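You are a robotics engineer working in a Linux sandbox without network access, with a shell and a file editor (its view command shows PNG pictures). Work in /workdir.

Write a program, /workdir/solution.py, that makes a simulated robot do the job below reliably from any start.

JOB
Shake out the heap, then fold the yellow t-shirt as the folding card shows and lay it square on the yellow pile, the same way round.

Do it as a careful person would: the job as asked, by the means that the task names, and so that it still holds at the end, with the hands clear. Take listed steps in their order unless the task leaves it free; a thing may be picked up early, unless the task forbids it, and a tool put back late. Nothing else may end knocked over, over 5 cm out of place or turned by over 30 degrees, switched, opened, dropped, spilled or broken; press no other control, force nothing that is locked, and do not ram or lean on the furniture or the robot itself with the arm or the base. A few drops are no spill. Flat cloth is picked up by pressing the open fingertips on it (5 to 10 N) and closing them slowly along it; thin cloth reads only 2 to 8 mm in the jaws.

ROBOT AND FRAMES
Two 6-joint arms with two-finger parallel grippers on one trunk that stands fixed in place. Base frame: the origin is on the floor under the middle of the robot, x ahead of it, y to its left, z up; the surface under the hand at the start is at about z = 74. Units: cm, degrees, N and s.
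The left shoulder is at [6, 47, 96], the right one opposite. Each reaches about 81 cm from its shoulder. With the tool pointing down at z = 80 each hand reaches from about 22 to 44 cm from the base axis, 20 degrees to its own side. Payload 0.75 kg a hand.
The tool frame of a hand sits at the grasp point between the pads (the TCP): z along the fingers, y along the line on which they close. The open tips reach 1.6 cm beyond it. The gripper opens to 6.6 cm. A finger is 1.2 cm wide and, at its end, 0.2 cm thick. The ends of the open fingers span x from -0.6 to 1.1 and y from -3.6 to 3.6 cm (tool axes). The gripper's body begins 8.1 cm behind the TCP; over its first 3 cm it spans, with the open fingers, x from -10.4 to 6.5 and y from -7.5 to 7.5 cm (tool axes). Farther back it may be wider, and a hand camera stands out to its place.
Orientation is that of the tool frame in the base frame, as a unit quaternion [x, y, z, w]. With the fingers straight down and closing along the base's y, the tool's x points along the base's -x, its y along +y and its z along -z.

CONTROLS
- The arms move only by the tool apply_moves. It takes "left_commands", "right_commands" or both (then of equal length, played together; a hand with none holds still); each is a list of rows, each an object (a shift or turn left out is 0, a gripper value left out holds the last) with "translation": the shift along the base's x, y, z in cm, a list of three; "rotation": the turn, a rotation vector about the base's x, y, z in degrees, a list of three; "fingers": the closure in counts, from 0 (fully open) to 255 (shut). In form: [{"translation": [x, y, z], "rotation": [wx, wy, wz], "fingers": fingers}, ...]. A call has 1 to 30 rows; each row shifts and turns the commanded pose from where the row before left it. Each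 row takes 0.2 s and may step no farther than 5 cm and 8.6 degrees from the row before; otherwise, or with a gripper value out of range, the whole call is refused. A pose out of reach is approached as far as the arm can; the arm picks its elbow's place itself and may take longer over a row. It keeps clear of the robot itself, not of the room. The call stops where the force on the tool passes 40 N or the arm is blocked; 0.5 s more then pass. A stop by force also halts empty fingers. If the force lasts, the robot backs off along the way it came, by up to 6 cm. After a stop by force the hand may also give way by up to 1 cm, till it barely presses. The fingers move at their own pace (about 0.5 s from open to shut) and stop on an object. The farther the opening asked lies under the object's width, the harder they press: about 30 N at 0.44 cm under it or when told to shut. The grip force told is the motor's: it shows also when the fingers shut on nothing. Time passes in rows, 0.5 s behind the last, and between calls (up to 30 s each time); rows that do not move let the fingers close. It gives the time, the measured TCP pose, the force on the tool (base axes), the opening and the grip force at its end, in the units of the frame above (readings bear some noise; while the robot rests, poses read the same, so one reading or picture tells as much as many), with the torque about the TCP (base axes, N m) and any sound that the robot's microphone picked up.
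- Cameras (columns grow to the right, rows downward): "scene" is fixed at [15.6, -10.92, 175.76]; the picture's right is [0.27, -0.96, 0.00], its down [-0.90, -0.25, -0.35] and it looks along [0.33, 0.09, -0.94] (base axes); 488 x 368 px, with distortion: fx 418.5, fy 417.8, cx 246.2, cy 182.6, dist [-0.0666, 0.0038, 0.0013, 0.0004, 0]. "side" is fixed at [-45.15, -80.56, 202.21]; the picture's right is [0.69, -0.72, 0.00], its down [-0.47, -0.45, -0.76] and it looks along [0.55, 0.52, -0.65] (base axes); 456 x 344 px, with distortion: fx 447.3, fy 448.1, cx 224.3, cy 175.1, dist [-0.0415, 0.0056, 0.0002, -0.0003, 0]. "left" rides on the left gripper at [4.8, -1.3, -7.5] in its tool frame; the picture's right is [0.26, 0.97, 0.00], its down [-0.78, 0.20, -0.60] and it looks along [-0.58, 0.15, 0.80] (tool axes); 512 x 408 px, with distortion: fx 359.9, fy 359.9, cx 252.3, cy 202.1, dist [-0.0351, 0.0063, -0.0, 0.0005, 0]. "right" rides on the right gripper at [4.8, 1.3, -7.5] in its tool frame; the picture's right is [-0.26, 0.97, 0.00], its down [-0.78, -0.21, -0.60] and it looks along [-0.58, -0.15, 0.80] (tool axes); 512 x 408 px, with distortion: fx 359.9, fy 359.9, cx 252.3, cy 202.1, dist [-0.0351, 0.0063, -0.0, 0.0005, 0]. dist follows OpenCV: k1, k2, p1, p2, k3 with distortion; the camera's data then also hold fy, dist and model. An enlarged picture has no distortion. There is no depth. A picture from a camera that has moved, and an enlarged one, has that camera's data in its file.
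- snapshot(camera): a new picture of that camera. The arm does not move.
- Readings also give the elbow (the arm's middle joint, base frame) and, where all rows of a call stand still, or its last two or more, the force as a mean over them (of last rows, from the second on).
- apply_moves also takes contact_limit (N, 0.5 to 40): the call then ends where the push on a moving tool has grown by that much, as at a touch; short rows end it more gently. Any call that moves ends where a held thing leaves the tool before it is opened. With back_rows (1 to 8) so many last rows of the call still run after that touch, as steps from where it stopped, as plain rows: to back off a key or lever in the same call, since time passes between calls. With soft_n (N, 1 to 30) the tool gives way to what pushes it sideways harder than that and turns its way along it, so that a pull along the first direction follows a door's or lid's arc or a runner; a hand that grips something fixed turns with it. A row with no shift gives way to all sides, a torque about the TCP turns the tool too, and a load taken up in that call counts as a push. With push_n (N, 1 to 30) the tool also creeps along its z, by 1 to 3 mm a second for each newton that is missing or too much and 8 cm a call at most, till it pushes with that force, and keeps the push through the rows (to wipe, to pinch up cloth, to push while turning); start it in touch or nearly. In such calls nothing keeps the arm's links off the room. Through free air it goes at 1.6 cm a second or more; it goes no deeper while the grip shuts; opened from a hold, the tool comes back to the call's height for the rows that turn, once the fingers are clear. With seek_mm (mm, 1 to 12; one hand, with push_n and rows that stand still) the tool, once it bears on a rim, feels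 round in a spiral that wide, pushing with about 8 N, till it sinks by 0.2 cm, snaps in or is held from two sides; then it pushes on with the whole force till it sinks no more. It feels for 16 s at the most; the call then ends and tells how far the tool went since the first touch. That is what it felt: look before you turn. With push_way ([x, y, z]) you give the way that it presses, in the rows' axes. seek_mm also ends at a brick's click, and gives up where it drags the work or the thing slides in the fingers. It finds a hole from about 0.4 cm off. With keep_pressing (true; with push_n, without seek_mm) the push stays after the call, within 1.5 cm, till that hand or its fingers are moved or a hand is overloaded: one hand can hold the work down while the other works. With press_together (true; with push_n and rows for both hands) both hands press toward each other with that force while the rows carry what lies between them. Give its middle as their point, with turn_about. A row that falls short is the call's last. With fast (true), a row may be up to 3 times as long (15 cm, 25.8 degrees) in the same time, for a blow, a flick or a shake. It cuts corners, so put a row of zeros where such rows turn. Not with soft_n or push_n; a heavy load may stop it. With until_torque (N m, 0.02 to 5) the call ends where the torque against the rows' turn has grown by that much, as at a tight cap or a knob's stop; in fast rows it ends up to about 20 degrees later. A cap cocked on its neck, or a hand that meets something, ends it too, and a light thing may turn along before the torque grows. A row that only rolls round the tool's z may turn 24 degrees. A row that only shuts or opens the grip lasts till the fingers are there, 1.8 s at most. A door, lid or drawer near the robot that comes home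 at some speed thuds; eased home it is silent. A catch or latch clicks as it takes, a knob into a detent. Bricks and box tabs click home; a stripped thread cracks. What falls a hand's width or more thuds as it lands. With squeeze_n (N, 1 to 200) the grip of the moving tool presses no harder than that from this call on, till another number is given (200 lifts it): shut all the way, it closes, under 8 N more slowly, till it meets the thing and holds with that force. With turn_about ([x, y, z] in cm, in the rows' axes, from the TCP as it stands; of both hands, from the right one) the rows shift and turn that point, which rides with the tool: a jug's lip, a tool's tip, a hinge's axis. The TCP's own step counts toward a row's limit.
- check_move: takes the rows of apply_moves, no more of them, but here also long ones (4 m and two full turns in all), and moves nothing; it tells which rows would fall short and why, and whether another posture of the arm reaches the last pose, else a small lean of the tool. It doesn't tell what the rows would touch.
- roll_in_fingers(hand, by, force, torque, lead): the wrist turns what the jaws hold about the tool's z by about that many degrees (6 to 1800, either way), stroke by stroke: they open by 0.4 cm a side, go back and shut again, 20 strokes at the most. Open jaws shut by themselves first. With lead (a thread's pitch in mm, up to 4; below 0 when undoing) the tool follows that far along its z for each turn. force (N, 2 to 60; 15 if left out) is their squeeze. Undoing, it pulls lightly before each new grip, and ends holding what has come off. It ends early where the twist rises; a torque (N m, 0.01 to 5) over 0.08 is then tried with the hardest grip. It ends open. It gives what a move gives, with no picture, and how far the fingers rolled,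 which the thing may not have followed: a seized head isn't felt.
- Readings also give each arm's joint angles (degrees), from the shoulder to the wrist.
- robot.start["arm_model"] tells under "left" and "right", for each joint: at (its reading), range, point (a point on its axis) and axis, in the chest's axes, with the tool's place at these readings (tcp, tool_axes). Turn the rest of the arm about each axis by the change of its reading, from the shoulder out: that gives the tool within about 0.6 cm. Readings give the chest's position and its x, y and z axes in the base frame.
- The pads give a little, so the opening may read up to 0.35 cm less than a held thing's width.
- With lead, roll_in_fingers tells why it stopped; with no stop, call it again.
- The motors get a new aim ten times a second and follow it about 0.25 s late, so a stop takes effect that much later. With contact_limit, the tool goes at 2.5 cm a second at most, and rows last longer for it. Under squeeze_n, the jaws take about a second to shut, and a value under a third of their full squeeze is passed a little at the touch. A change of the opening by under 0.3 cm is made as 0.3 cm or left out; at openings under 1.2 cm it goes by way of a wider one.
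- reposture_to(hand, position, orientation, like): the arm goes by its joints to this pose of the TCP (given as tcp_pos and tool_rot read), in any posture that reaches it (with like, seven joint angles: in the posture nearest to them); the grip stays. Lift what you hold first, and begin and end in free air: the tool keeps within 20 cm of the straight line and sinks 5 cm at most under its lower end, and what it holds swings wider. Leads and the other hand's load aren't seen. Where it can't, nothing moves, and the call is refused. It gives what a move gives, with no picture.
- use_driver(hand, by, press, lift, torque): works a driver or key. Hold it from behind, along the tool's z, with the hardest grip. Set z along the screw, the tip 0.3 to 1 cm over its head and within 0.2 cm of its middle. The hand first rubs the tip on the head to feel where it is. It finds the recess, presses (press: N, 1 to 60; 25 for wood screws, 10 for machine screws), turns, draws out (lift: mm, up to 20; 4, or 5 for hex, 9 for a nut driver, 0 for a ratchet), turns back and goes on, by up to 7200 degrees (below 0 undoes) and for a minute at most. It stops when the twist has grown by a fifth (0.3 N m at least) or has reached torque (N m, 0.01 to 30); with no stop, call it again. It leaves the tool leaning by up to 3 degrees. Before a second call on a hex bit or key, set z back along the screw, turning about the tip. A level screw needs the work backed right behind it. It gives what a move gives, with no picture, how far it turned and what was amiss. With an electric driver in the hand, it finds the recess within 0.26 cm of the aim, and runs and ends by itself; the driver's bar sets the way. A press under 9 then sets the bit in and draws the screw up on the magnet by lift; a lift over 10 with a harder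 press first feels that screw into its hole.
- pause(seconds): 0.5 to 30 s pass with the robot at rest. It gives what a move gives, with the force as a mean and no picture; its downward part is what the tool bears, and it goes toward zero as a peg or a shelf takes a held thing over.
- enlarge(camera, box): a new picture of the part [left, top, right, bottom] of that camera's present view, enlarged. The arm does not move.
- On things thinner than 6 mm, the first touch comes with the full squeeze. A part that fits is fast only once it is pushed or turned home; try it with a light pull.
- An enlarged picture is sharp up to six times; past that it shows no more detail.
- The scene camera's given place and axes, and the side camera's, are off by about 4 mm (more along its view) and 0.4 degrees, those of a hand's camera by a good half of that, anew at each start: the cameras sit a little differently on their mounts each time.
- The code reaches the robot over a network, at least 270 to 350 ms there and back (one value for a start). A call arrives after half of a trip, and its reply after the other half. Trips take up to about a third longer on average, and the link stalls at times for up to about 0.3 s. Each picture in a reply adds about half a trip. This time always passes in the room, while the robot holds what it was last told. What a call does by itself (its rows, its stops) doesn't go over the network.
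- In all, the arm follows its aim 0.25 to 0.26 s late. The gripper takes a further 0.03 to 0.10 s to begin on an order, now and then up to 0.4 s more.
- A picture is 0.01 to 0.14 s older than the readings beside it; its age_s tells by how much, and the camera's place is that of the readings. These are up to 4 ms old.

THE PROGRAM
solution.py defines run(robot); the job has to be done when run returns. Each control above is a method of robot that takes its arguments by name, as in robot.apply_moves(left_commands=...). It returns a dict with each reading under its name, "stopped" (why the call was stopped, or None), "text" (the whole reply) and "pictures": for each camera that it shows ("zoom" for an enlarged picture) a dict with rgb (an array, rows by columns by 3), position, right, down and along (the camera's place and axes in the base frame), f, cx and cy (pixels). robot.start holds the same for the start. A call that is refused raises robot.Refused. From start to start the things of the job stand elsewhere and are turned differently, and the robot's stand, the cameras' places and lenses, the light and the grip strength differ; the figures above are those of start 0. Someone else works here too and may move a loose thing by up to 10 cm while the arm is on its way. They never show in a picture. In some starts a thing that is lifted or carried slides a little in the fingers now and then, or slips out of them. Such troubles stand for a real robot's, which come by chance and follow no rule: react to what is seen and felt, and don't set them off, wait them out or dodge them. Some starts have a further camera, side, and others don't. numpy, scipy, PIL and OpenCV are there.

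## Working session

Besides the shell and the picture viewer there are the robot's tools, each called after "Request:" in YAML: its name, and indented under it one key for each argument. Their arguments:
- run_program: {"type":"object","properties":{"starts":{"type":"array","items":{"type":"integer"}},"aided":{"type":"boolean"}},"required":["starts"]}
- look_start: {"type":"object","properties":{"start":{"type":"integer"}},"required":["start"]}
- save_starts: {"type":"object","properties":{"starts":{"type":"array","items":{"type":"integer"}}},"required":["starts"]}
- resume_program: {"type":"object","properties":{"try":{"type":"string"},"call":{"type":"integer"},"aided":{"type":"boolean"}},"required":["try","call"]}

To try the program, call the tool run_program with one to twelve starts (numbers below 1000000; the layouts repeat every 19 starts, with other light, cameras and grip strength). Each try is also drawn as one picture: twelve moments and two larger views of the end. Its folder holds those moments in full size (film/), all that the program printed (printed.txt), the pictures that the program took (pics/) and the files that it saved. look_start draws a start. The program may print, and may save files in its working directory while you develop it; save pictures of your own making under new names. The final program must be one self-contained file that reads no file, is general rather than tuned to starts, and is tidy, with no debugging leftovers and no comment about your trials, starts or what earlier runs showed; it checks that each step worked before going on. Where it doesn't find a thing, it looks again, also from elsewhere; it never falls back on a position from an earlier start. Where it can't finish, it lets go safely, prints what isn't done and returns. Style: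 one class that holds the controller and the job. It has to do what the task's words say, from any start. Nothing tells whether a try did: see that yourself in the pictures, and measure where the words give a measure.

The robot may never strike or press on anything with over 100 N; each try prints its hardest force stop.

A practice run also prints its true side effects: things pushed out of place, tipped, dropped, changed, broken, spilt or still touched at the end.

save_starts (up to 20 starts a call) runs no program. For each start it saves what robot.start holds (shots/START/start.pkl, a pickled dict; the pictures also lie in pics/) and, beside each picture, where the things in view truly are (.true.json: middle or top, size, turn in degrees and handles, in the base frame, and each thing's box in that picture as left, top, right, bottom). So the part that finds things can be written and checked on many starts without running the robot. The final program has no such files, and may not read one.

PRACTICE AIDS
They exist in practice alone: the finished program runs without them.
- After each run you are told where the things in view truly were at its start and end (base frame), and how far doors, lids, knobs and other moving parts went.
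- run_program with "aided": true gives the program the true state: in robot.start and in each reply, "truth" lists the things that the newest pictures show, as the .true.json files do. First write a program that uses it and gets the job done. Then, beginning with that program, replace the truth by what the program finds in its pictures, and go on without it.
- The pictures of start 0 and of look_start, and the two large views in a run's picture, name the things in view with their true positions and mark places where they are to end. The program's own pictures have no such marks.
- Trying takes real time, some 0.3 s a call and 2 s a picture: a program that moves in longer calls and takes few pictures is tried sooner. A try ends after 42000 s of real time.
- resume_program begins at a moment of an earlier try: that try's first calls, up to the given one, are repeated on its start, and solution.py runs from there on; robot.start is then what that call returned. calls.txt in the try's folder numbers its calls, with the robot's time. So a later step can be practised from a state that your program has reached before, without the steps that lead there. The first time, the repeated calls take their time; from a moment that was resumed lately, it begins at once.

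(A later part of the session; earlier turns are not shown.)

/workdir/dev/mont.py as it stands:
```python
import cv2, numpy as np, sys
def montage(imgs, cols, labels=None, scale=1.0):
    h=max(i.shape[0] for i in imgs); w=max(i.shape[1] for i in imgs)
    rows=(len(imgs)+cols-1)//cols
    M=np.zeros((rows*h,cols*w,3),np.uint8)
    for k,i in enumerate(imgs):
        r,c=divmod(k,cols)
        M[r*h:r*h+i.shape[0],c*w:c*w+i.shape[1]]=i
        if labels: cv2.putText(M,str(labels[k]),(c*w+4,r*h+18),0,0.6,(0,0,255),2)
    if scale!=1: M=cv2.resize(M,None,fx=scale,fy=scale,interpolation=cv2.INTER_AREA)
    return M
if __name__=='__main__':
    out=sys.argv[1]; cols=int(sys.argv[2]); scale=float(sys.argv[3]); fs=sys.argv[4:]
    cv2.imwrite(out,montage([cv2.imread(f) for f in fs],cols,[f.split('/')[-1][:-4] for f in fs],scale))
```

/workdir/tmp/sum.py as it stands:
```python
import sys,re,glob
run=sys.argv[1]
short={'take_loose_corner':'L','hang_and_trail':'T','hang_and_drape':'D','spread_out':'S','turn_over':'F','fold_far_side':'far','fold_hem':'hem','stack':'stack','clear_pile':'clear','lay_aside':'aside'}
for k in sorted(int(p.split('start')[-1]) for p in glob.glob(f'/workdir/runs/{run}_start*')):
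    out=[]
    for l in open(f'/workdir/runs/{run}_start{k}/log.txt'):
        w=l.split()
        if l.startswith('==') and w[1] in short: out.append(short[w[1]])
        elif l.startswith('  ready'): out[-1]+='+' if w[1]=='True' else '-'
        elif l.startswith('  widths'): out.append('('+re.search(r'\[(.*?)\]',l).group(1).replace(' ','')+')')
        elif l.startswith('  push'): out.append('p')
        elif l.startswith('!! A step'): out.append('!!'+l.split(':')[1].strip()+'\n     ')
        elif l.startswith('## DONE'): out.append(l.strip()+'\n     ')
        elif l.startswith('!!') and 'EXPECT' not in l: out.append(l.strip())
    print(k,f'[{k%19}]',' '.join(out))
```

```bash
cd /workdir; sed -n 730,1045p src/b_job.py
```

```text
        self.take(self.hem_grips, force=8, thickness=0.8, least=(0.265, 0.2, 0.14))
        middle, hem_middle = self.middle_at(-2, 7), self.middle_at(-33, -28)
        shoulders = (self.end_at(1, middle - 8.6) + self.end_at(1, middle + 8.6)) / 2
        places = {hand: local(self.aim[hand], self.frame)[0] - hem_middle + middle for hand in HANDS}
        height = self.draw_strip(*place([(hem_middle, -33), (middle, shoulders)], self.frame))

        def carried(hand, short, z, turned):
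            point, twist = place((places[hand], shoulders - 5 - short), self.frame), self.aim[hand][5]
            return self.carrying(hand, at(point, TABLE + z), (0, -10) if hand == 'left' else (5, 30),
                                 twist - 2 * turned * wrap(twist + 90 - self.frame[2], 180))

        path = resampled([(20, min(height, 19), 0.4), (14, 17, 0.5), (8, 13, 0.7), (3, 8, 0.9), (0, 4, 1)], np.linspace(0, 1, 9))
        self.follow([kept_apart({hand: carried(hand, *stage) for hand in HANDS}) for stage in path], speed=3)
        self.move({hand: self.aim[hand] + self.lag(hand) * (1, 1, 0, 0, 0, 0) for hand in HANDS})
        self.let_go(*HANDS)
        self.find_shirt()
        fold, collar = self.ends()
        width = self.side_at(1, fold + 3, collar - 4) - self.side_at(-1, fold + 3, collar - 4)
        expect(abs(width - 20.6) < 1.9 and abs(collar - fold - 24.9) < 1.7, 'the hem did not fold to the right size')
        return collar - fold

    def draw_strip(self, hem, collar):
        """Raise the hem and carry it along until the collar end has slid into reach. Returns the hem's height."""
        goal, own = np.array([max(39.3, self.edge + 11.6), -11.5]), local(self.rim, self.frame)
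        out = goal[0] - hem[0] + 0.7 * (goal - (hem + collar) / 2)[0]
        x, y = self.aim['right'][:2] + (out, 0) - SHOULDER['right'][:2]
        along = min(np.sqrt(74.5 ** 2 - x ** 2) - y, goal[1] - collar[1] - 3)
        height = np.clip(14 + (goal[1] - collar[1] - along - 3) / 0.85, 14, 23)
        self.follow([{hand: self.aim[hand] + np.r_[share * np.array([out, along, height]), 0, 0, 0] for hand in HANDS}
                     for share in ((0.5, 0.2, 0.4), (1, 1, 1))], speed=3)
        self.find_shirt()
        self.frame = self.frame + np.r_[goal - collar, 0]
        for _ in range(2):
            u, v = local(self.rim, self.frame).T
            self.frame, misfit = register(self.rim[(v > -2) & (abs(u) < 17)], own[own[:, 1] > -6], self.frame, 20)
        expect(np.median(misfit) < 0.8, 'the shirt did not slide along as a whole')
        return height

    # ------------------------------------------------------------ stacking

    def pusher(self, way, length, turn, overhang):
        """The hand and the poses that push the pile by a side, or None.

        overhang is how far the fingers' face may lean over the pile.
        """
        side = round(wrap(way - self.pile[2]) / 90) % 2
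        lever = -130 * np.radians(turn) / length
        if abs(lever) > FOLDED_HALF[side] - 4.5:
            return None

        def spot(share, gap):
            middle, now = after_push(self.pile, way, share * length, share * turn)[:2], way + share * turn
            return np.r_[middle - (FOLDED_HALF[1 - side] + gap) * heading(now) + lever * heading(now + 90), now]

        touch, hands = 0.6 - 1.1 * heading(way - self.pile[2])[0], [hand for hand in HANDS if hand not in self.held]
        for gap, tilt, hand in product((3.6, touch + 2.2, 2.6), range(-12, overhang + 1, 4), hands):
            spots = [spot(0, gap), *(spot(share, touch) for share in (0, 0.33, 0.67, 1)), spot(1, 3)]
            for facing, lean in ((180, tilt), (0, 12 - tilt)):
                turns = [wrap(now + facing - outward(hand, (x, y))) for x, y, now in spots]
                poses = [np.r_[x, y, TABLE + 1.1, lean * heading(now + facing), outward(hand, (x, y)) + turned]
                         for (x, y, now), turned in zip(spots, turns)]
                if (max(np.abs(turns)) < 160 and poses[0][0] > ROBOT_FRONT + 0.9
                        and all(arm_can(hand, pose[:3], pose[None, 3:5], 58.0)[0] and off_deck(pose) > 0.3 for pose in poses)
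                        and (heading(way)[0] > -0.7 or self.off_card(poses[0]))
                        and off_body(self.for_motors(hand, poses[0]))
                        and self.reaches(hand, poses[0] + 14 * RISE, poses[0], poses[-2])):
                    return hand, poses
        return None

    def slide_pile(self, shortfall, enough, overhang=24, nearest=39, keep_left_of=-np.inf):
        """Push the pile until the shortfall of its frame is small enough, or no push lessens it."""
        def room(pile):
            return pile[:2] - (max(self.edge + 9, nearest), keep_left_of + half_spans(pile)[1])

        for _ in range(6):
            if shortfall(self.pile) <= enough:
                return
            options, least_room = [], np.minimum(room(self.pile) - 0.6, 0)
            ways = [way for way in self.pile[2] + np.arange(0, 360, 90) if self.pile[1] - 16 * heading(way)[1] > keep_left_of]
            for push in product(ways, np.arange(2, 19, 1.5), np.arange(-36, 37, 4)):
                end = after_push(self.pile, *push)
                if (room(end) > least_room).all() and shortfall(end) < shortfall(self.pile) - 0.5:
                    options.append((shortfall(end) + 0.04 * push[1] + 0.045 * abs(push[2]), push))
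            plans = ((push, self.pusher(*push, overhang)) for _, push in sorted(options))
            push, plan = next((item for item in plans if item[1]), (None, None))
            if plan is None:
                return
            hand, poses = plan
            self.pile_was.append(self.pile)
            self.move({hand: poses[0] + 14 * RISE, 'opening': FULL_OPENING, 'speed': 10}, {}, {hand: poses[0] + RISE})
            sag = self.lag(hand) * RISE
            self.move({hand: poses[0] + sag}, {hand: [pose + sag for pose in poses[1:-1]], 'speed': 1.3},
                      {hand: poses[-1] + sag})
            self.park(hand)
            self.pile = after_push(self.pile, *push)
            self.look()

    def make_room(self, y):
        """Push the pile aside until all of it lies to the left of y."""
        self.slide_pile(lambda pile: max(y + 1.5 - pile[1] + half_spans(pile)[1], 0), 1.5)

    def fetch_pile(self):
        """Push the pile to where the right hand, too, can lay its corner of the shirt on it."""
        home, packet_end = (self.pile_was or [self.pile])[0], GRID[self.shirt][:, 1].max() + 0.7

        def beyond(pile):
            return max(norm(place((-9.2, 6.7), pile) - SHOULDER['right'][:2]) - 72.5, 0)

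        def shortfall(pile):
            beside_packet = np.r_[pile[0], min(pile[1], packet_end + half_spans(pile)[1]), pile[2]]
            askew = max(abs(wrap(pile[2] - 8)) - 11, 0) + 3 * max(abs(wrap(pile[2] - home[2])) - 15, 0)
            return beyond(pile) + 1.5 * beyond(beside_packet) + 0.1 * askew

        self.slide_pile(shortfall, 1.4, keep_left_of=packet_end)
        self.slide_pile(beyond, 2.5, nearest=36.5, keep_left_of=packet_end)
        expect(beyond(self.pile) < 3.5, 'the pile is out of reach of the right hand')

    def side_at_collar(self, side):
        """Where the packet ends on one side, near its collar; there its lower half may be the narrower one."""
        collar = self.ends()[1]
        body, shoulder = (side * self.side_at(side, collar - far, collar - near) for far, near in ((9, 3), (3.3, 2.5)))
        return side * np.clip(shoulder + 0.35, body - 1.1, body)

    def collar_grips(self, deeper):
        """Pinches that sweep up all layers of the packet at the two corners beside the collar."""
        collar, tilt, grips = self.ends()[1], 9 - 5 * deeper, {}
        for hand, side, outer in zip(HANDS, (-1, 1), (-38, 45)):
            spot = self.side_at_collar(side) - (3.25 + 1.2 * deeper) * side, collar - 7
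            sweep = partial(self.edge_grips, hand, place(spot, self.frame), self.frame[2] + outer, 6.4)
            grips[hand] = list(sweep(tilt, (-12, 12), 66)) or sweep(tilt / 2, (-24, 24), 80)
        return grips

    def take_collar_end(self, length):
        """Take the packet by its collar end. Returns what it is like."""
        self.take(self.collar_grips, force=10, thickness=2, least=(0.47, 0.44, 0.4))
        collar = self.ends()[1]
        fold = collar - length
        near, far = map(self.side_at_collar, (-1, 1))
        frame = np.r_[place((self.middle_at(fold + 3, collar - 6), fold), self.frame), self.frame[2]]
        held = {hand: np.r_[self.where(hand)[:3], self.aim[hand][3:]] for hand in HANDS}
        return SimpleNamespace(frame=frame, grips=held, length=length, half_width=(far - near) / 2,
                               hang=np.mean([local(grip, frame)[1] for grip in held.values()]))

    def holding(self, packet, frame, v, z, hung, pitch=0.0):
        """The hands' poses over a frame that lies on the packet's fold and faces as its collar first did.

        As the packet comes to hang, they draw its top edge straight; with pitch they tip that edge over.
        """
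        poses, across, turned = {}, axes(frame[2])[0], frame[2] - packet.frame[2]
        for (hand, grip), inward in zip(packet.grips.items(), (1, -1)):
            lean = grip[3:5] @ axes(packet.frame[2]).T @ axes(frame[2])
            ridge = heading(grip[5] + turned) * np.sign(inward * heading(grip[5] + turned) @ across)
            slant = abs(wrap(grip[5] + 90 - packet.frame[2], 180)) + lean @ ridge
            lying = np.r_[place((local(grip, packet.frame)[0], v), frame), z, lean, grip[5] + turned]
            tip = place((-inward * (packet.half_width - 1.4), v), frame)
            twist = max(frame[2] + 90 + inward * pitch, outward(hand, tip) - 165)
            poses[hand] = lying + hung * (np.r_[tip, z, inward * slant * across, twist] - lying)
        return kept_apart(poses)

    def levelled(self, poses):
        """Poses that make up for the arms' sag, but not for the pull of the cloth between the hands."""
        return {hand: pose + self.lag(hand) * (1, 0, 1, 0, 0, 0) for hand, pose in poses.items()}

    def laying_frame(self, packet, v=0.0, aside=0.0):
        """The frame under the hands, when they have gone v from over the pile's fold toward its collar.

        It makes up for a packet that hangs crooked, so that its print would land aside.
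        """
        share = v / packet.hang
        u = 1.6 * share - 1.2 - aside * (1.73 - 1.33 * share)
        facing = packet.frame[2] + wrap(self.pile[2] + 270 - packet.frame[2]) - 90
        return np.r_[place((u, v + 0.1 - packet.length / 2), self.pile), facing - 2.5 + 2.2 * aside]

    def swing_round(self, packet):
        """Lift the packet until it hangs, and turn it round on the way to the pile."""
        hang, first, last = packet.hang, packet.frame, self.laying_frame(packet)
        high, lifted = PILE_TOP + hang + 4, np.r_[place((0, hang / 2), first), first[2]]
        rising = [(hang - 1, TABLE + 6, 0), (0.7 * hang, TABLE + 0.75 * hang, 0.15), (hang / 2, TABLE + hang + 2, 0.3),
                  (hang / 2, high, 0.3)]
        self.follow([self.holding(packet, first, *stage) for stage in rising]
                    + [self.holding(packet, lifted + share * (last - lifted), 0, high, 0.3 + 0.7 * share)
                       for share in np.linspace(0.1, 1, 10)], speed=3.5)
        self.note('hang')
        expect(min(map(self.width, HANDS)) > 0.32, 'some layers slipped from the fingers')

    def lay_on_pile(self, packet):
        """Set the fold on the pile's and lay the packet down backward; if it lands aside, raise it and aim anew."""
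        hang, aside = packet.hang, 0.0
        path = resampled([(0, hang + 1.5, 0), (0.5, hang - 0.5, 12), (0.5 * hang, 0.75 * hang, 25),
                          (0.8 * hang, 0.45 * hang, 38), (hang, 4, 50)], np.linspace(0, 1, 9))

        def over(v, z, pitch=0.0):
            return self.holding(packet, self.laying_frame(packet, v, aside), 0, PILE_TOP + z, 1, pitch)

        for tries_left in (2, 1, 0):
            self.follow([self.levelled(over(0, hang + 5)), over(0, hang + 2.5)], speed=2)
            for stages in (path[:1], path[1:5], path[5:]):
                self.follow([self.levelled(over(*stage)) for stage in stages], speed=3)
            self.note('laid')
            spot = self.print_on_pile()
            if spot is None or abs(spot[0] - 0.8) < 0.55 or not tries_left:
                return
            self.follow([self.levelled(over(*stage)) for stage in [*path[::-1], (0, hang + 4)]], speed=3)
            aside = np.clip(aside + spot[0] - 0.8, -2.5, 2.5)

    def stack(self, length):
        """Turn the packet over onto the pile, and smooth the corners by which it was held."""
        packet = self.take_collar_end(length)
        self.print_spot, self.pile_top = None, PILE_TOP + 2.5
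        self.swing_round(packet)
        self.lay_on_pile(packet)
        self.let_go(*HANDS)
        self.note('stack')
        for start, end in (((0, -1), (0, 13.5)), ((2, -1), (9.5, 12.5)), ((-2, -1), (-9.5, 12.5))):
            self.stroke(start, end)
        self.park('left')
        self.check_stack()

    def stroke(self, start, end):
        """Brush the shirt on the pile with the spread fingers of the left hand."""
        first, last = (np.r_[point, PILE_TOP + 3.1, 0, 0, self.pile[2] - 180] for point in place([start, end], self.pile))
        self.move({'left': first + 12 * RISE, 'opening': 4, 'speed': 10}, {}, {'left': first + 3 * RISE})
        sag = self.lag('left') * RISE
        self.move({'left': [first + sag, last + sag]}, {'left': last + 8 * RISE}, speed=2.5)

    def print_on_pile(self):
        """Where on the pile the print of the topmost shirt lies; None if it is hidden."""
        self.look()
        view, distance = self.pile_view(self.pictures), norm(GRID - place(PRINT_SPOT, self.pile))
        purple = largest(view.purple & (distance < 13))
        expect(purple.sum() > 7 * PIXELS ** 2 or view.yellow[distance < 4].mean() < 0.7, 'the folded shirt has come open')
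        return local(GRID[purple].mean(0), self.pile) if purple.sum() > (14 if self.held else 19) * PIXELS ** 2 else None

    def check_stack(self):
        """The shirt's print has to show where the pile's did, and no cloth beside the pile."""
        spot = self.print_on_pile()
        beside = cloth_in(self.view) & (norm(GRID - self.pile[:2]) < 24) & ~self.pile_cover(2.2)
        expect(not shrink(beside, 0.4).any() and not self.shirt_shows(), 'the shirt does not lie square on the pile')
        expect(spot is not None and (abs(spot - PRINT_SPOT) < (3.1, 2.3)).all(),
               'the shirt does not lie smooth and face up on the pile')
        self.print_spot = spot

    def clear_pile(self):
        """Take the shirt off the pile, by its middle or by a part that hangs over."""
        def on_top(deeper):
            spot = at(place((0, 10 * deeper - 2), self.pile), PILE_TOP)
            return {'left': [self.grip('left', 0, within_reach('left', np.r_[spot, 0, 0, outward('left', spot)]), 4.5)]}

        self.look()
        if not self.shirt_shows():
            self.take(on_top, thickness=2.5)
        elif (self.shirt & self.pile_cover(2)).any():
            self.take_corner('left', lambda shirt: GRID.reshape(-1, 2)[depth_in(shirt).argmax()])
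        if self.held:
            self.move(self.raised(['left'], 22), speed=4)
            self.lay_aside()
        self.print_spot, self.pile_top = PRINT_SPOT, PILE_TOP
        self.look()

    def note(self, tag):
        pass

    def return_pile(self):
        """Push the pile back the way it came."""
        places = self.pile_was[::-1]
        for goal in places:
            if pile_distance(places[-1], self.pile) > 3.2:
                self.slide_pile(partial(pile_distance, goal), 2.2 if goal is places[-1] else 2.8, 0, min(goal[0], 39))
        for goal in places[-1:]:
            self.slide_pile(partial(pile_distance, goal), 4.0, 12, min(goal[0], 39))
        self.pile_was = places[-1:]

    # ------------------------------------------------------------ the job

    def attempt(self):
        if self.print_spot is None:
            self.clear_pile()
        if self.pile_was and self.pile[1] < self.pile_was[0][1]:
            self.return_pile()
        self.shake_out()
        self.make_room(12)
        self.lay_face_down()
        self.fold_far_side()
        length = self.fold_hem()
        self.fetch_pile()
        self.stack(length)

    def succeeds(self, step):
        """Run a step. If it goes wrong, say why, take the free hands away and lay down whatever is held."""
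        troubles = RuntimeError, ValueError, IndexError, self.robot.Refused
        try:
            step()
            return True
        except troubles as trouble:
            print(f'A step went wrong: {trouble}.')
        remedies = [partial(self.let_go, hand) for hand in HANDS[::-1] if hand not in self.held]
        if self.held:
            remedies.append(self.lay_aside)
        for remedy in remedies + [partial(self.let_go, hand) for hand in HANDS]:
            with suppress(*troubles):
                remedy()
        return False

    def run(self):
        """Do the job. Where a step goes wrong, the shirt is shaken out and folded anew."""
        ready = any(self.succeeds(self.survey) for _ in range(2))
        stacked = ready and any(self.succeeds(self.attempt) for _ in range(MOST_ATTEMPTS) if self.state['time_s'] < PATIENCE)
        any(self.succeeds(self.return_pile) for _ in range(2))
        if not stacked:
            print('Not done: the shirt does not lie neatly folded on its pile.')
        if self.pile_was and pile_distance(self.pile_was[0], self.pile) > 5:
            print('Not done: the pile is not back in its place.')


def run(robot):
    ShirtFolder(robot).run()
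```

```bash
cd /workdir; cat dev/rev.py | head -60; cat dev/wrap.py; cat dev/v5.py; python tmp/sum.py 052 | cut -c1-400
```

```text
"""Review helpers: python dev/rev.py RUN pattern [starts...] -> tmp/a.png"""
import sys,pickle,glob,os,re; sys.path.insert(0,'/workdir/dev')
from mont import montage
exec(open('/workdir/src/a_base.py').read())
def looks(run,k): return pickle.load(open(f'/workdir/runs/{run}_start{k}/looks.pkl','rb'))
def starts(run): return sorted(int(p.split('start')[-1]) for p in glob.glob(f'/workdir/runs/{run}_start*'))
def pic(run,k,L): return dict(L['pic'],rgb=cv2.imread(f"/workdir/runs/{run}_start{k}/{L['name']}.png")[:,:,::-1].copy())
def zpic(path): return dict(pickle.load(open(path[:-4]+'.pkl','rb')),rgb=cv2.imread(path)[:,:,::-1].copy())
def ortho(p,box,px=5,z=TABLE+.4):
    x1,x0,y1,y0=box; X,Y=np.meshgrid(np.arange(x1,x0,-1/px),np.arange(y1,y0,-1/px),indexing='ij')
    uv=project(p,np.dstack([X,Y,np.full(X.shape,z)])).astype(np.float32)
    return cv2.remap(p['rgb'],uv[...,0],uv[...,1],cv2.INTER_CUBIC)[:,:,::-1].copy(),lambda q:np.round((np.array([y1,x1])-np.asarray(q,float)[...,1::-1])*px).astype(np.int32)
def draw(run,k,L,box=eval(os.environ.get("BOX","75,15,25,-55")),px=4,rim=True,outline=True):
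    o,c=ortho(pic(run,k,L),box,px)
    if rim:
        for q in c(L['rim'])[::2]:
            if 0<=q[0]<o.shape[1] and 0<=q[1]<o.shape[0]: o[q[1],q[0]]=(255,0,0)
    if outline and L['frame'] is not None and re.search('lay_face|fold|turn_over',L['name']):
        lo=-10.1 if re.search('fold|turn',L['name']) else -99; hi=10.1 if re.search('far|hem',L['name']) else 99
        cv2.polylines(o,[c(place(np.clip(OUTLINE,(lo,-99),(hi,99)),L['frame']))],True,(0,255,0),1)
    if L['T']:
        for p,col in zip(L['T']['own_corners'],[(0,160,0),(0,90,0),(255,255,0),(0,120,255)]): cv2.circle(o,tuple(c(p).tolist()),4,col,1)
    for g,op in L['grips']: cv2.line(o,*(tuple(c(g[:2]+s*op/2*heading(g[5]+90)).tolist()) for s in(1,-1)),(0,0,255),2)
    for g in L['held'].values(): cv2.drawMarker(o,tuple(c(g).tolist()),(255,255,255),cv2.MARKER_CROSS,8)
    return o
if __name__=='__main__':
    run,pat=sys.argv[1:3]; ks=[int(a) for a in sys.argv[3:]] or starts(run); ims=[];lab=[]
    for k in ks:
        for L in looks(run,k):
            if re.search(pat,L['name']): ims.append(draw(run,k,L,px=float(os.environ.get('PX',4)))); lab.append(f"{k} {L['name'][:3]} {L['name'][4:][-9:]}")
    cv2.imwrite('/workdir/tmp/a.png',montage(ims,int(os.environ.get('COLS',6)),lab,1)); print(len(ims))


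# ================================================================ development only
import re, copy, os, time, pickle, traceback, functools
class TimeUp(Exception): pass
LOG = open('log.txt', 'w', buffering=1)
def say(*a): print(*a, file=LOG)
CLEAR = 'mock' in os.getcwd()
_expect = expect
def expect(condition, complaint):
    if not condition: say('!! EXPECT', complaint)
    if not (SOFT and any(w in complaint for w in SOFT)): _expect(condition, complaint)
def print(*a, file=None):
    import builtins
    builtins.print(*(a if file else ('!!', *a)), file=LOG)
    if not file: builtins.print(*a)
def r1(v): return np.round(np.asarray(v, float), 1).tolist()

class Dev(ShirtFolder):
    def __init__(self, robot):
        self.t0, self.n, self.nv, self.phase, self.T, self.looks = time.time(), 0, 0, 'start', None, []
        self.states, self.memo = {}, {}
        self.cams = {c: dict({k: v for k, v in p.items() if k != 'rgb'}, shape=p['rgb'].shape) for c, p in robot.start['pictures'].items() if c in ('scene', 'side')}
        robot.start['pictures'].setdefault('scene', dict(position=[15, -11, 176]))
        super().__init__(robot)
    def call(self, control, **kw):
        if time.time() - self.t0 > WALL: raise TimeUp()
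        r = super().call(control, **kw); self.n += 1
        if control not in ('snapshot', 'enlarge') and self.phase != 'calibrate':
            n = len(kw.get('left_commands') or kw.get('right_commands') or [])
            say(f"[{self.n}] {self.phase} {n}r{' push' if 'push_n' in kw else ''} wall {time.time()-self.t0:.0f} t {r['time_s']}", r['stopped'] or '', ' | '.join(l for l in r['text'].splitlines() if l.strip() and not re.match(r'(time_s|left_|right_|chest)', l))[:300] if not r['stopped'] else '')
            if CLEAR and len(self.held) == 2: say('      clear', round(clearance(*(bulk(h, self.reading(h)) for h in HANDS)), 1))
            for h in HANDS:
                if h + '_commands' in kw:
                    say('    ', h[0], r1(self.where(h)), 'err', r1((self.reading(h) - self.sent[h])[:3]), 'F', r[h + '_contact_force'], 'w', r[h + '_gripper_width'], 'q', np.round(r[h + '_joint angles']).astype(int).tolist())
        for t in r.get('truth') or []:
            if t['name'] == 'yellow t-shirt': self.T = t
        if r.get('truth'): self.truth = r['truth']
        self.keep()
        return r
    KEEP = ('errors', 'aim', 'sent', 'held', 'edge', 'right_limit', 'frame', 'pile', 'pile_was', 'pile_top', 'print_spot', 'side_shift', 'cams', 'T', 'memo')
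    def keep(self):
        self.states[self.n] = copy.deepcopy({k: getattr(self, k, None) for k in self.KEEP})
        if self.free is not None: self.states['free'] = np.packbits(self.free)
        pickle.dump(self.states, open('states.pkl', 'wb'))
    def load(self, folder, n):
        all_ = pickle.load(open(f'/workdir/runs/{folder}/states.pkl', 'rb'))
        self.__dict__.update(all_[n]); self.n = n; self.free = np.unpackbits(all_['free']).reshape(GRID_SHAPE) > 0
        self.obstacles = GRID[grow(shrink(~self.free, 1.0), 1.0) & (GRID[..., 0] > self.edge + 4)]
        if CLEAR:
            for h in HANDS:
                R = orientation(self.sent[h]); self.robot.r[h + '_tcp_pos'] = (self.sent[h][:3] - FINGERTIP * R.apply(UP)).tolist(); self.robot.r[h + '_tool_rot'] = R.as_quat().tolist()
            self.state = self.robot.r
        self.scene = dict(self.cams['scene'], rgb=np.zeros(self.cams['scene']['shape'], np.uint8))
    def hand_pic(self, tag, hand):
        cv2.imwrite(f'z_{tag}_{hand}.png', self.snapshot(hand)['rgb'][:, :, ::-1])
    def look(self, *others):
        super().look(*others)
        self.nv += 1; self.lookname = f'v{self.nv:02d}_{self.phase}'
        if self.T: say('  look', self.lookname, self.n, 'T', self.T['own_corners'], 'neck', self.T['neck'], 'open', self.T['lies_open'], 'top', self.T['top_z'], 'pile', None if self.pile is None else r1(self.pile))
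        else: say('  look', self.lookname, self.n, 'pile', None if self.pile is None else r1(self.pile))
        self.looks.append(dict(name=self.lookname, call=self.n, T=self.T, truth=getattr(self, 'truth', None), rim=self.rim.astype(np.float32), frame=None if self.frame is None else self.frame.copy(), pile=self.pile, held={h: self.where(h) for h in self.held}, grips=[],
                               pic={k: v for k, v in self.scene.items() if k != 'rgb'}))
        cv2.imwrite(self.lookname + '.png', self.scene['rgb'][:, :, ::-1])
        if len(self.pictures) > 1: cv2.imwrite('s' + self.lookname + '.png', self.pictures[1]['rgb'][:, :, ::-1])
        self.dump(); self.keep()
    def dump(self): pickle.dump(self.looks, open('looks.pkl', 'wb'))
    flips, MINFLIPS = 0, 0
    def choose_frame(self):
        r = super().choose_frame(); say('  plan', r1(self.frame), r1(r)); return r
    def spread_out(self): self.flips = 0; super().spread_out()
    def fit_frame(self, beyond):
        ok = super().fit_frame(beyond)
        if beyond > 0: return ok
        self.flips += 1; self.looks[-1]['frame'] = self.misfit[1].copy(); self.dump()
        say('  ready', ok, 'flip', self.flips, 'area', int(self.shirt.sum() / 25), 'purple', r1((self.view.purple & shrink(self.shirt, 2)).sum() / 25), 'misfit', r1(self.misfit[0]), r1(self.misfit[1]), 'truth', r1(local(self.T['own_corners'], self.misfit[1])) if self.T else '')
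        return ok
    def check_stack(self):
        pile_closeup('brush')(self); self.say_print()
        super().check_stack()
    def say_print(self):
        own = local(GRID[largest(self.pile_view(self.pictures).purple & (norm(GRID - self.pile[:2]) < 15))], self.pile)
        say('  print', r1(len(own) / 25), r1(own.mean(0)) if len(own) else None)
    def print_on_pile(self):
        s = super().print_on_pile(); say('  spot', s is not None and r1(s), 'corners', r1(local(self.T['corners'], self.pile)) if self.T else ''); return s
    def find_free_table(self): super().find_free_table(); say('  side shift', self.side_shift, 'right', self.right_limit)
    def side_line(self, side):
        e = super().side_line(side); say('  line', side, r1(e[0]), r1(e[1]), {h: r1(local(self.where(h), self.frame)) for h in self.held}); return e
    def ends(self):
        e = super().ends(); say('  ends', r1(e), 'sides', r1([self.side_at(s, e[0] + 3, e[1] - 4) for s in (-1, 1)])); return e
    def note(self, tag):
        if tag == 'stack': pile_closeup('stack')(self); self.say_print(); return
        p = np.mean([self.where(h)[:3] for h in self.held], 0)
        if tag == 'down': say('  down gap', r1(self.gap()), {h: r1(local(self.where(h), self.frame)) for h in HANDS}, 'frame', r1(self.frame), 'misfit', r1(self.misfit[0]))
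        elif tag == 'hung': self.closeup(f'hung{self.n}', p[:2], 32, p[2] - 20, ('side',)); self.look(); say('  hung', {h: r1(self.where(h)[:3]) for h in HANDS}, self.T and self.T['own_corners'])
        else:
            say('  at', tag, {h: r1(np.r_[local(self.where(h), self.pile), self.where(h)[2]]) for h in HANDS}, [self.width(h) for h in HANDS])
            self.closeup(f'{tag}{self.n}', p[:2] if tag == 'hang' else self.pile, 22, p[2] - 10 if tag == 'hang' else PILE_TOP, ('scene', 'side'))
    def draw_strip(self, hem, collar):
        h = super().draw_strip(hem, collar); say('  drawn', r1(hem), r1(collar), 'height', r1(h), 'frame', r1(self.frame)); return h
    def pinch(self, grips, *a):
        say('  pinch', {h: r1(g.pose) for h, g in grips.items()}, [r1(g.opening) for g in grips.values()]); self.looks[-1]['grips'] += [(g.pose + g.opening / 2 * g.sweep, g.opening) for g in grips.values()]; self.dump()
        super().pinch(grips, *a)
        say('  widths', [self.width(h) for h in grips], {h: r1(self.where(h)[:2] - g.pose[:2]) for h, g in grips.items()}, 'gap', r1(self.gap()))
    def calibrate(self):
        super().calibrate(); say('  errors', r1(np.degrees(self.errors[:10])), r1(self.errors[10:13]), r1(np.degrees(self.errors[13:])), 'edge', self.edge, 'right', self.right_limit)
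    def pusher(self, *a):
        p = super().pusher(*a)
        if p: say('  push', r1(a), p[0], r1(p[1][0]))
        return p
    def closeup(self, tag, centre, half=20, z=TABLE, cams=('scene',)):
        for cam in cams:
            if cam not in self.cams: continue
            ref = self.cams[cam]
            uv = project(ref, [at(np.asarray(centre)[:2] + (i * half, j * half), z) for i, j in ((1, 0), (-1, 0), (0, 1), (0, -1))]); H, W = ref['shape'][:2]
            lo = np.clip(uv.min(0), 0, [W - 8, H - 8]); hi = np.clip(uv.max(0), lo + 8, [W, H])
            p = self.call('enlarge', camera=cam, box=[int(lo[0]), int(lo[1]), int(hi[0]), int(hi[1])])['pictures']['zoom']
            cv2.imwrite(f'z_{tag}_{cam}.png', p['rgb'][:, :, ::-1]); pickle.dump({k: v for k, v in p.items() if k != 'rgb'}, open(f'z_{tag}_{cam}.pkl', 'wb'))

def phase(name):
    inner = getattr(Dev, name)
    @functools.wraps(inner)
    def wrapped(self, *a, **k):
        outer, self.phase = self.phase, name
        say('==', name, 'call', self.n, 'wall', round(time.time() - self.t0), 't', self.state['time_s'])
        try:
            result = inner(self, *a, **k)
            if name in AFTER: AFTER[name](self)
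            return result
        finally: self.phase = outer
    setattr(Dev, name, wrapped)
def shirt_closeup(tag, half): return lambda s: s.closeup(f'{tag}{s.n}', GRID[s.shirt].mean(0), half, cams=('scene',))
def pile_closeup(tag): return lambda s: (s.closeup(f'{tag}{s.n}', s.pile, 20, PILE_TOP, ('scene', 'side')), s.look(), say('  TRUTH', [{k: t[k] for k in t if k != 'box'} for t in getattr(s, 'truth', None) or [] if 'yellow' in t['name']]))
AFTER = {'lay_face_down': shirt_closeup('near', 28), 'fold_far_side': shirt_closeup('far', 28), 'fold_hem': shirt_closeup('hem', 20)}
_find_sleeve = find_sleeve
def find_sleeve(shirt, *a):
    t = time.process_time(); s = _find_sleeve(shirt, *a); say('  sleeve', s and (r1(s.tip), s.side, s.collar), round(time.process_time() - t, 2)); return s
for _n in ('survey', 'calibrate', 'shake_out', 'take_side', 'take_first_corner', 'hang_and_trail', 'hang_and_drape', 'spread_out', 'turn_over', 'lay_face_down', 'fold_far_side', 'make_room', 'fold_hem', 'fetch_pile', 'stack', 'return_pile', 'clear_pile', 'lay_aside'):
    phase(_n)

def run(robot):
    start = int(os.getcwd().split('start')[-1]) if 'start' in os.getcwd() else 0
    d = Dev(robot); var = variant(start); d.__dict__.update(var); say('variant', var)
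    try: main(d)
    except TimeUp: say('!! TIME UP')
    except RuntimeError as e: say('!! FAILED', e)
    except Exception: say('!! ' + traceback.format_exc())
    say('== end', 'call', d.n, 'wall', round(time.time() - d.t0), 't', d.state['time_s'])

WALL = 7800
SOFT = ()
def variant(start): return {}
def main(d):
    if not d.succeeds(d.survey): return
    for attempt in range(MOST_ATTEMPTS):
        say('## attempt', attempt)
        if d.succeeds(d.attempt):
            d.succeeds(d.return_pile); say('## DONE', 'wall', round(time.time() - d.t0), 'pile off', r1(pile_distance(d.pile_was[0], d.pile)) if d.pile_was else 0)
            pile_closeup('end')(d)
            return
48 [10] (0.62) T (0.44) D (0.37) S F (0.39,0.23)+ F (0.23,0.23)+ far (0.28,0.39) hem (0.35,0.32) p p p stack (0.85,0.71) p p ## DONE wall 3845 pile off 1.1
     
81 [5] (0.44) T (0.42) D (0.36) S F (0.34,0.25)+ F (0.32,0.25)+ far (0.38,0.44) hem (0.4,0.27) p p p stack (0.73,0.84) p p ## DONE wall 3626 pile off 1.7
     
85 [9] !!the box must be [left, top, right, bottom].
     
94 [18] (0.56) T p (0.32) D (0.32) S F (0.48,0.22)- F (0.32,0.3)+ far (0.32,0.26) hem (0.4,0.36) p p p stack (0.62,0.84) p p p p ## DONE wall 4149 pile off 1.6
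     
97 [2] (0.6) T (0.33) D (0.33) S F (0.3,0.21)+ F (0.27,0.27)+ far (0.33,0.36) hem (0.36,0.33) p p stack (0.36,0.81) (0.36) (0.33) !!the fingers did not catch the cloth.
      aside p (0.63) T (0.54) D (0.36) D (0.42) S F (0.18,0.27)- F (0.18,0.27)+ F (0.21,0.24)- F (0.3,0.24)- !!the shirt stays rumpled.
      (0.33) T (0.6) D (0.33) S F (0.3,0.33)+ far (0.27,0.36) hem (0.87,0.39) p stack (0.45,0.87) !! TIME UP
202 [12] (0.51) aside (0.43) T (0.32) D (0.24) S F (0.3,0.3)+ F (0.24,0.22)+ far (0.3,0.3) hem !!a part of the shirt is out of reach.
      (0.27) T (0.35) D (0.32) S F (0.19,0.24)+ far (0.24,0.27) hem !!a part of the shirt is out of reach.
      (0.3) T (0.41) D (0.43) S (0.27) T (0.19) D (0.32) S F (0.46,0.27)- F (0.46,0.24)- !!the shirt stays rumpled.
      (0.38) T (0.35) D (0.32) S F (0.49,0.24)- F (0.32,0.3)- !!the shirt stays rumpled.
      (0.46) T (0.43) D (0.27) S F (0.3,0.22) !! TIME UP
212 [3] !!the box must be [left, top, right, bottom].
     
213 [4] (0.62) T (0.31) D (0.34) S F (0.31,0.4)+ F (0.22,0.25)+ far (0.31,0.34) hem (0.34,0.37) p stack (0.74,0.65) p ## DONE wall 3619 pile off 0.8
     
216 [7] (0.61) aside (0.9) T (0.48) D (0.38) S F (0.35,0.19)+ F (0.32,0.38)+ far (0.29,0.29) hem (0.38,0.35) p p p p p stack (0.9,0.8) p p p p ## DONE wall 3782 pile off 3.6
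     
217 [8] (0.71) T (0.31) D (0.31) S (0.44) T (0.37) D (0.31) S F (0.34,0.17)+ F (0.37,0.17) !!the shirt slipped from the fingers.
      aside (0.27) T (0.65) D (0.41) S F (0.24,0.2)- F (0.2,0.24)+ far (0.34,0.34) hem (0.31,0.37) p p stack (0.75,0.78) !!the shirt does not lie smooth and face up on the pile.
      clear (0.51) aside p p p p (0.37) T (0.27) D (0.31) S (0.41) T (0.54) D (0.24) S (0.31) T (0.61) D !! TIME UP
223 [14] (0.48) T (0.54) D (0.31) S p F (0.32,0.26)+ F (0.17,0.27)+ far (0.32,0.39) hem (0.78,0.82) p p stack (0.77,0.78) p p p ## DONE wall 3679 pile off 1.2
     
263 [16] !!the box must be [left, top, right, bottom].
     
```

```bash
cd /workdir; BOX=75,15,35,-45 PX=3 COLS=7 python dev/rev.py 052 'shake_out|turn_over|and_trail|and_drape|first_corner' 97 202
```

```text
66
```

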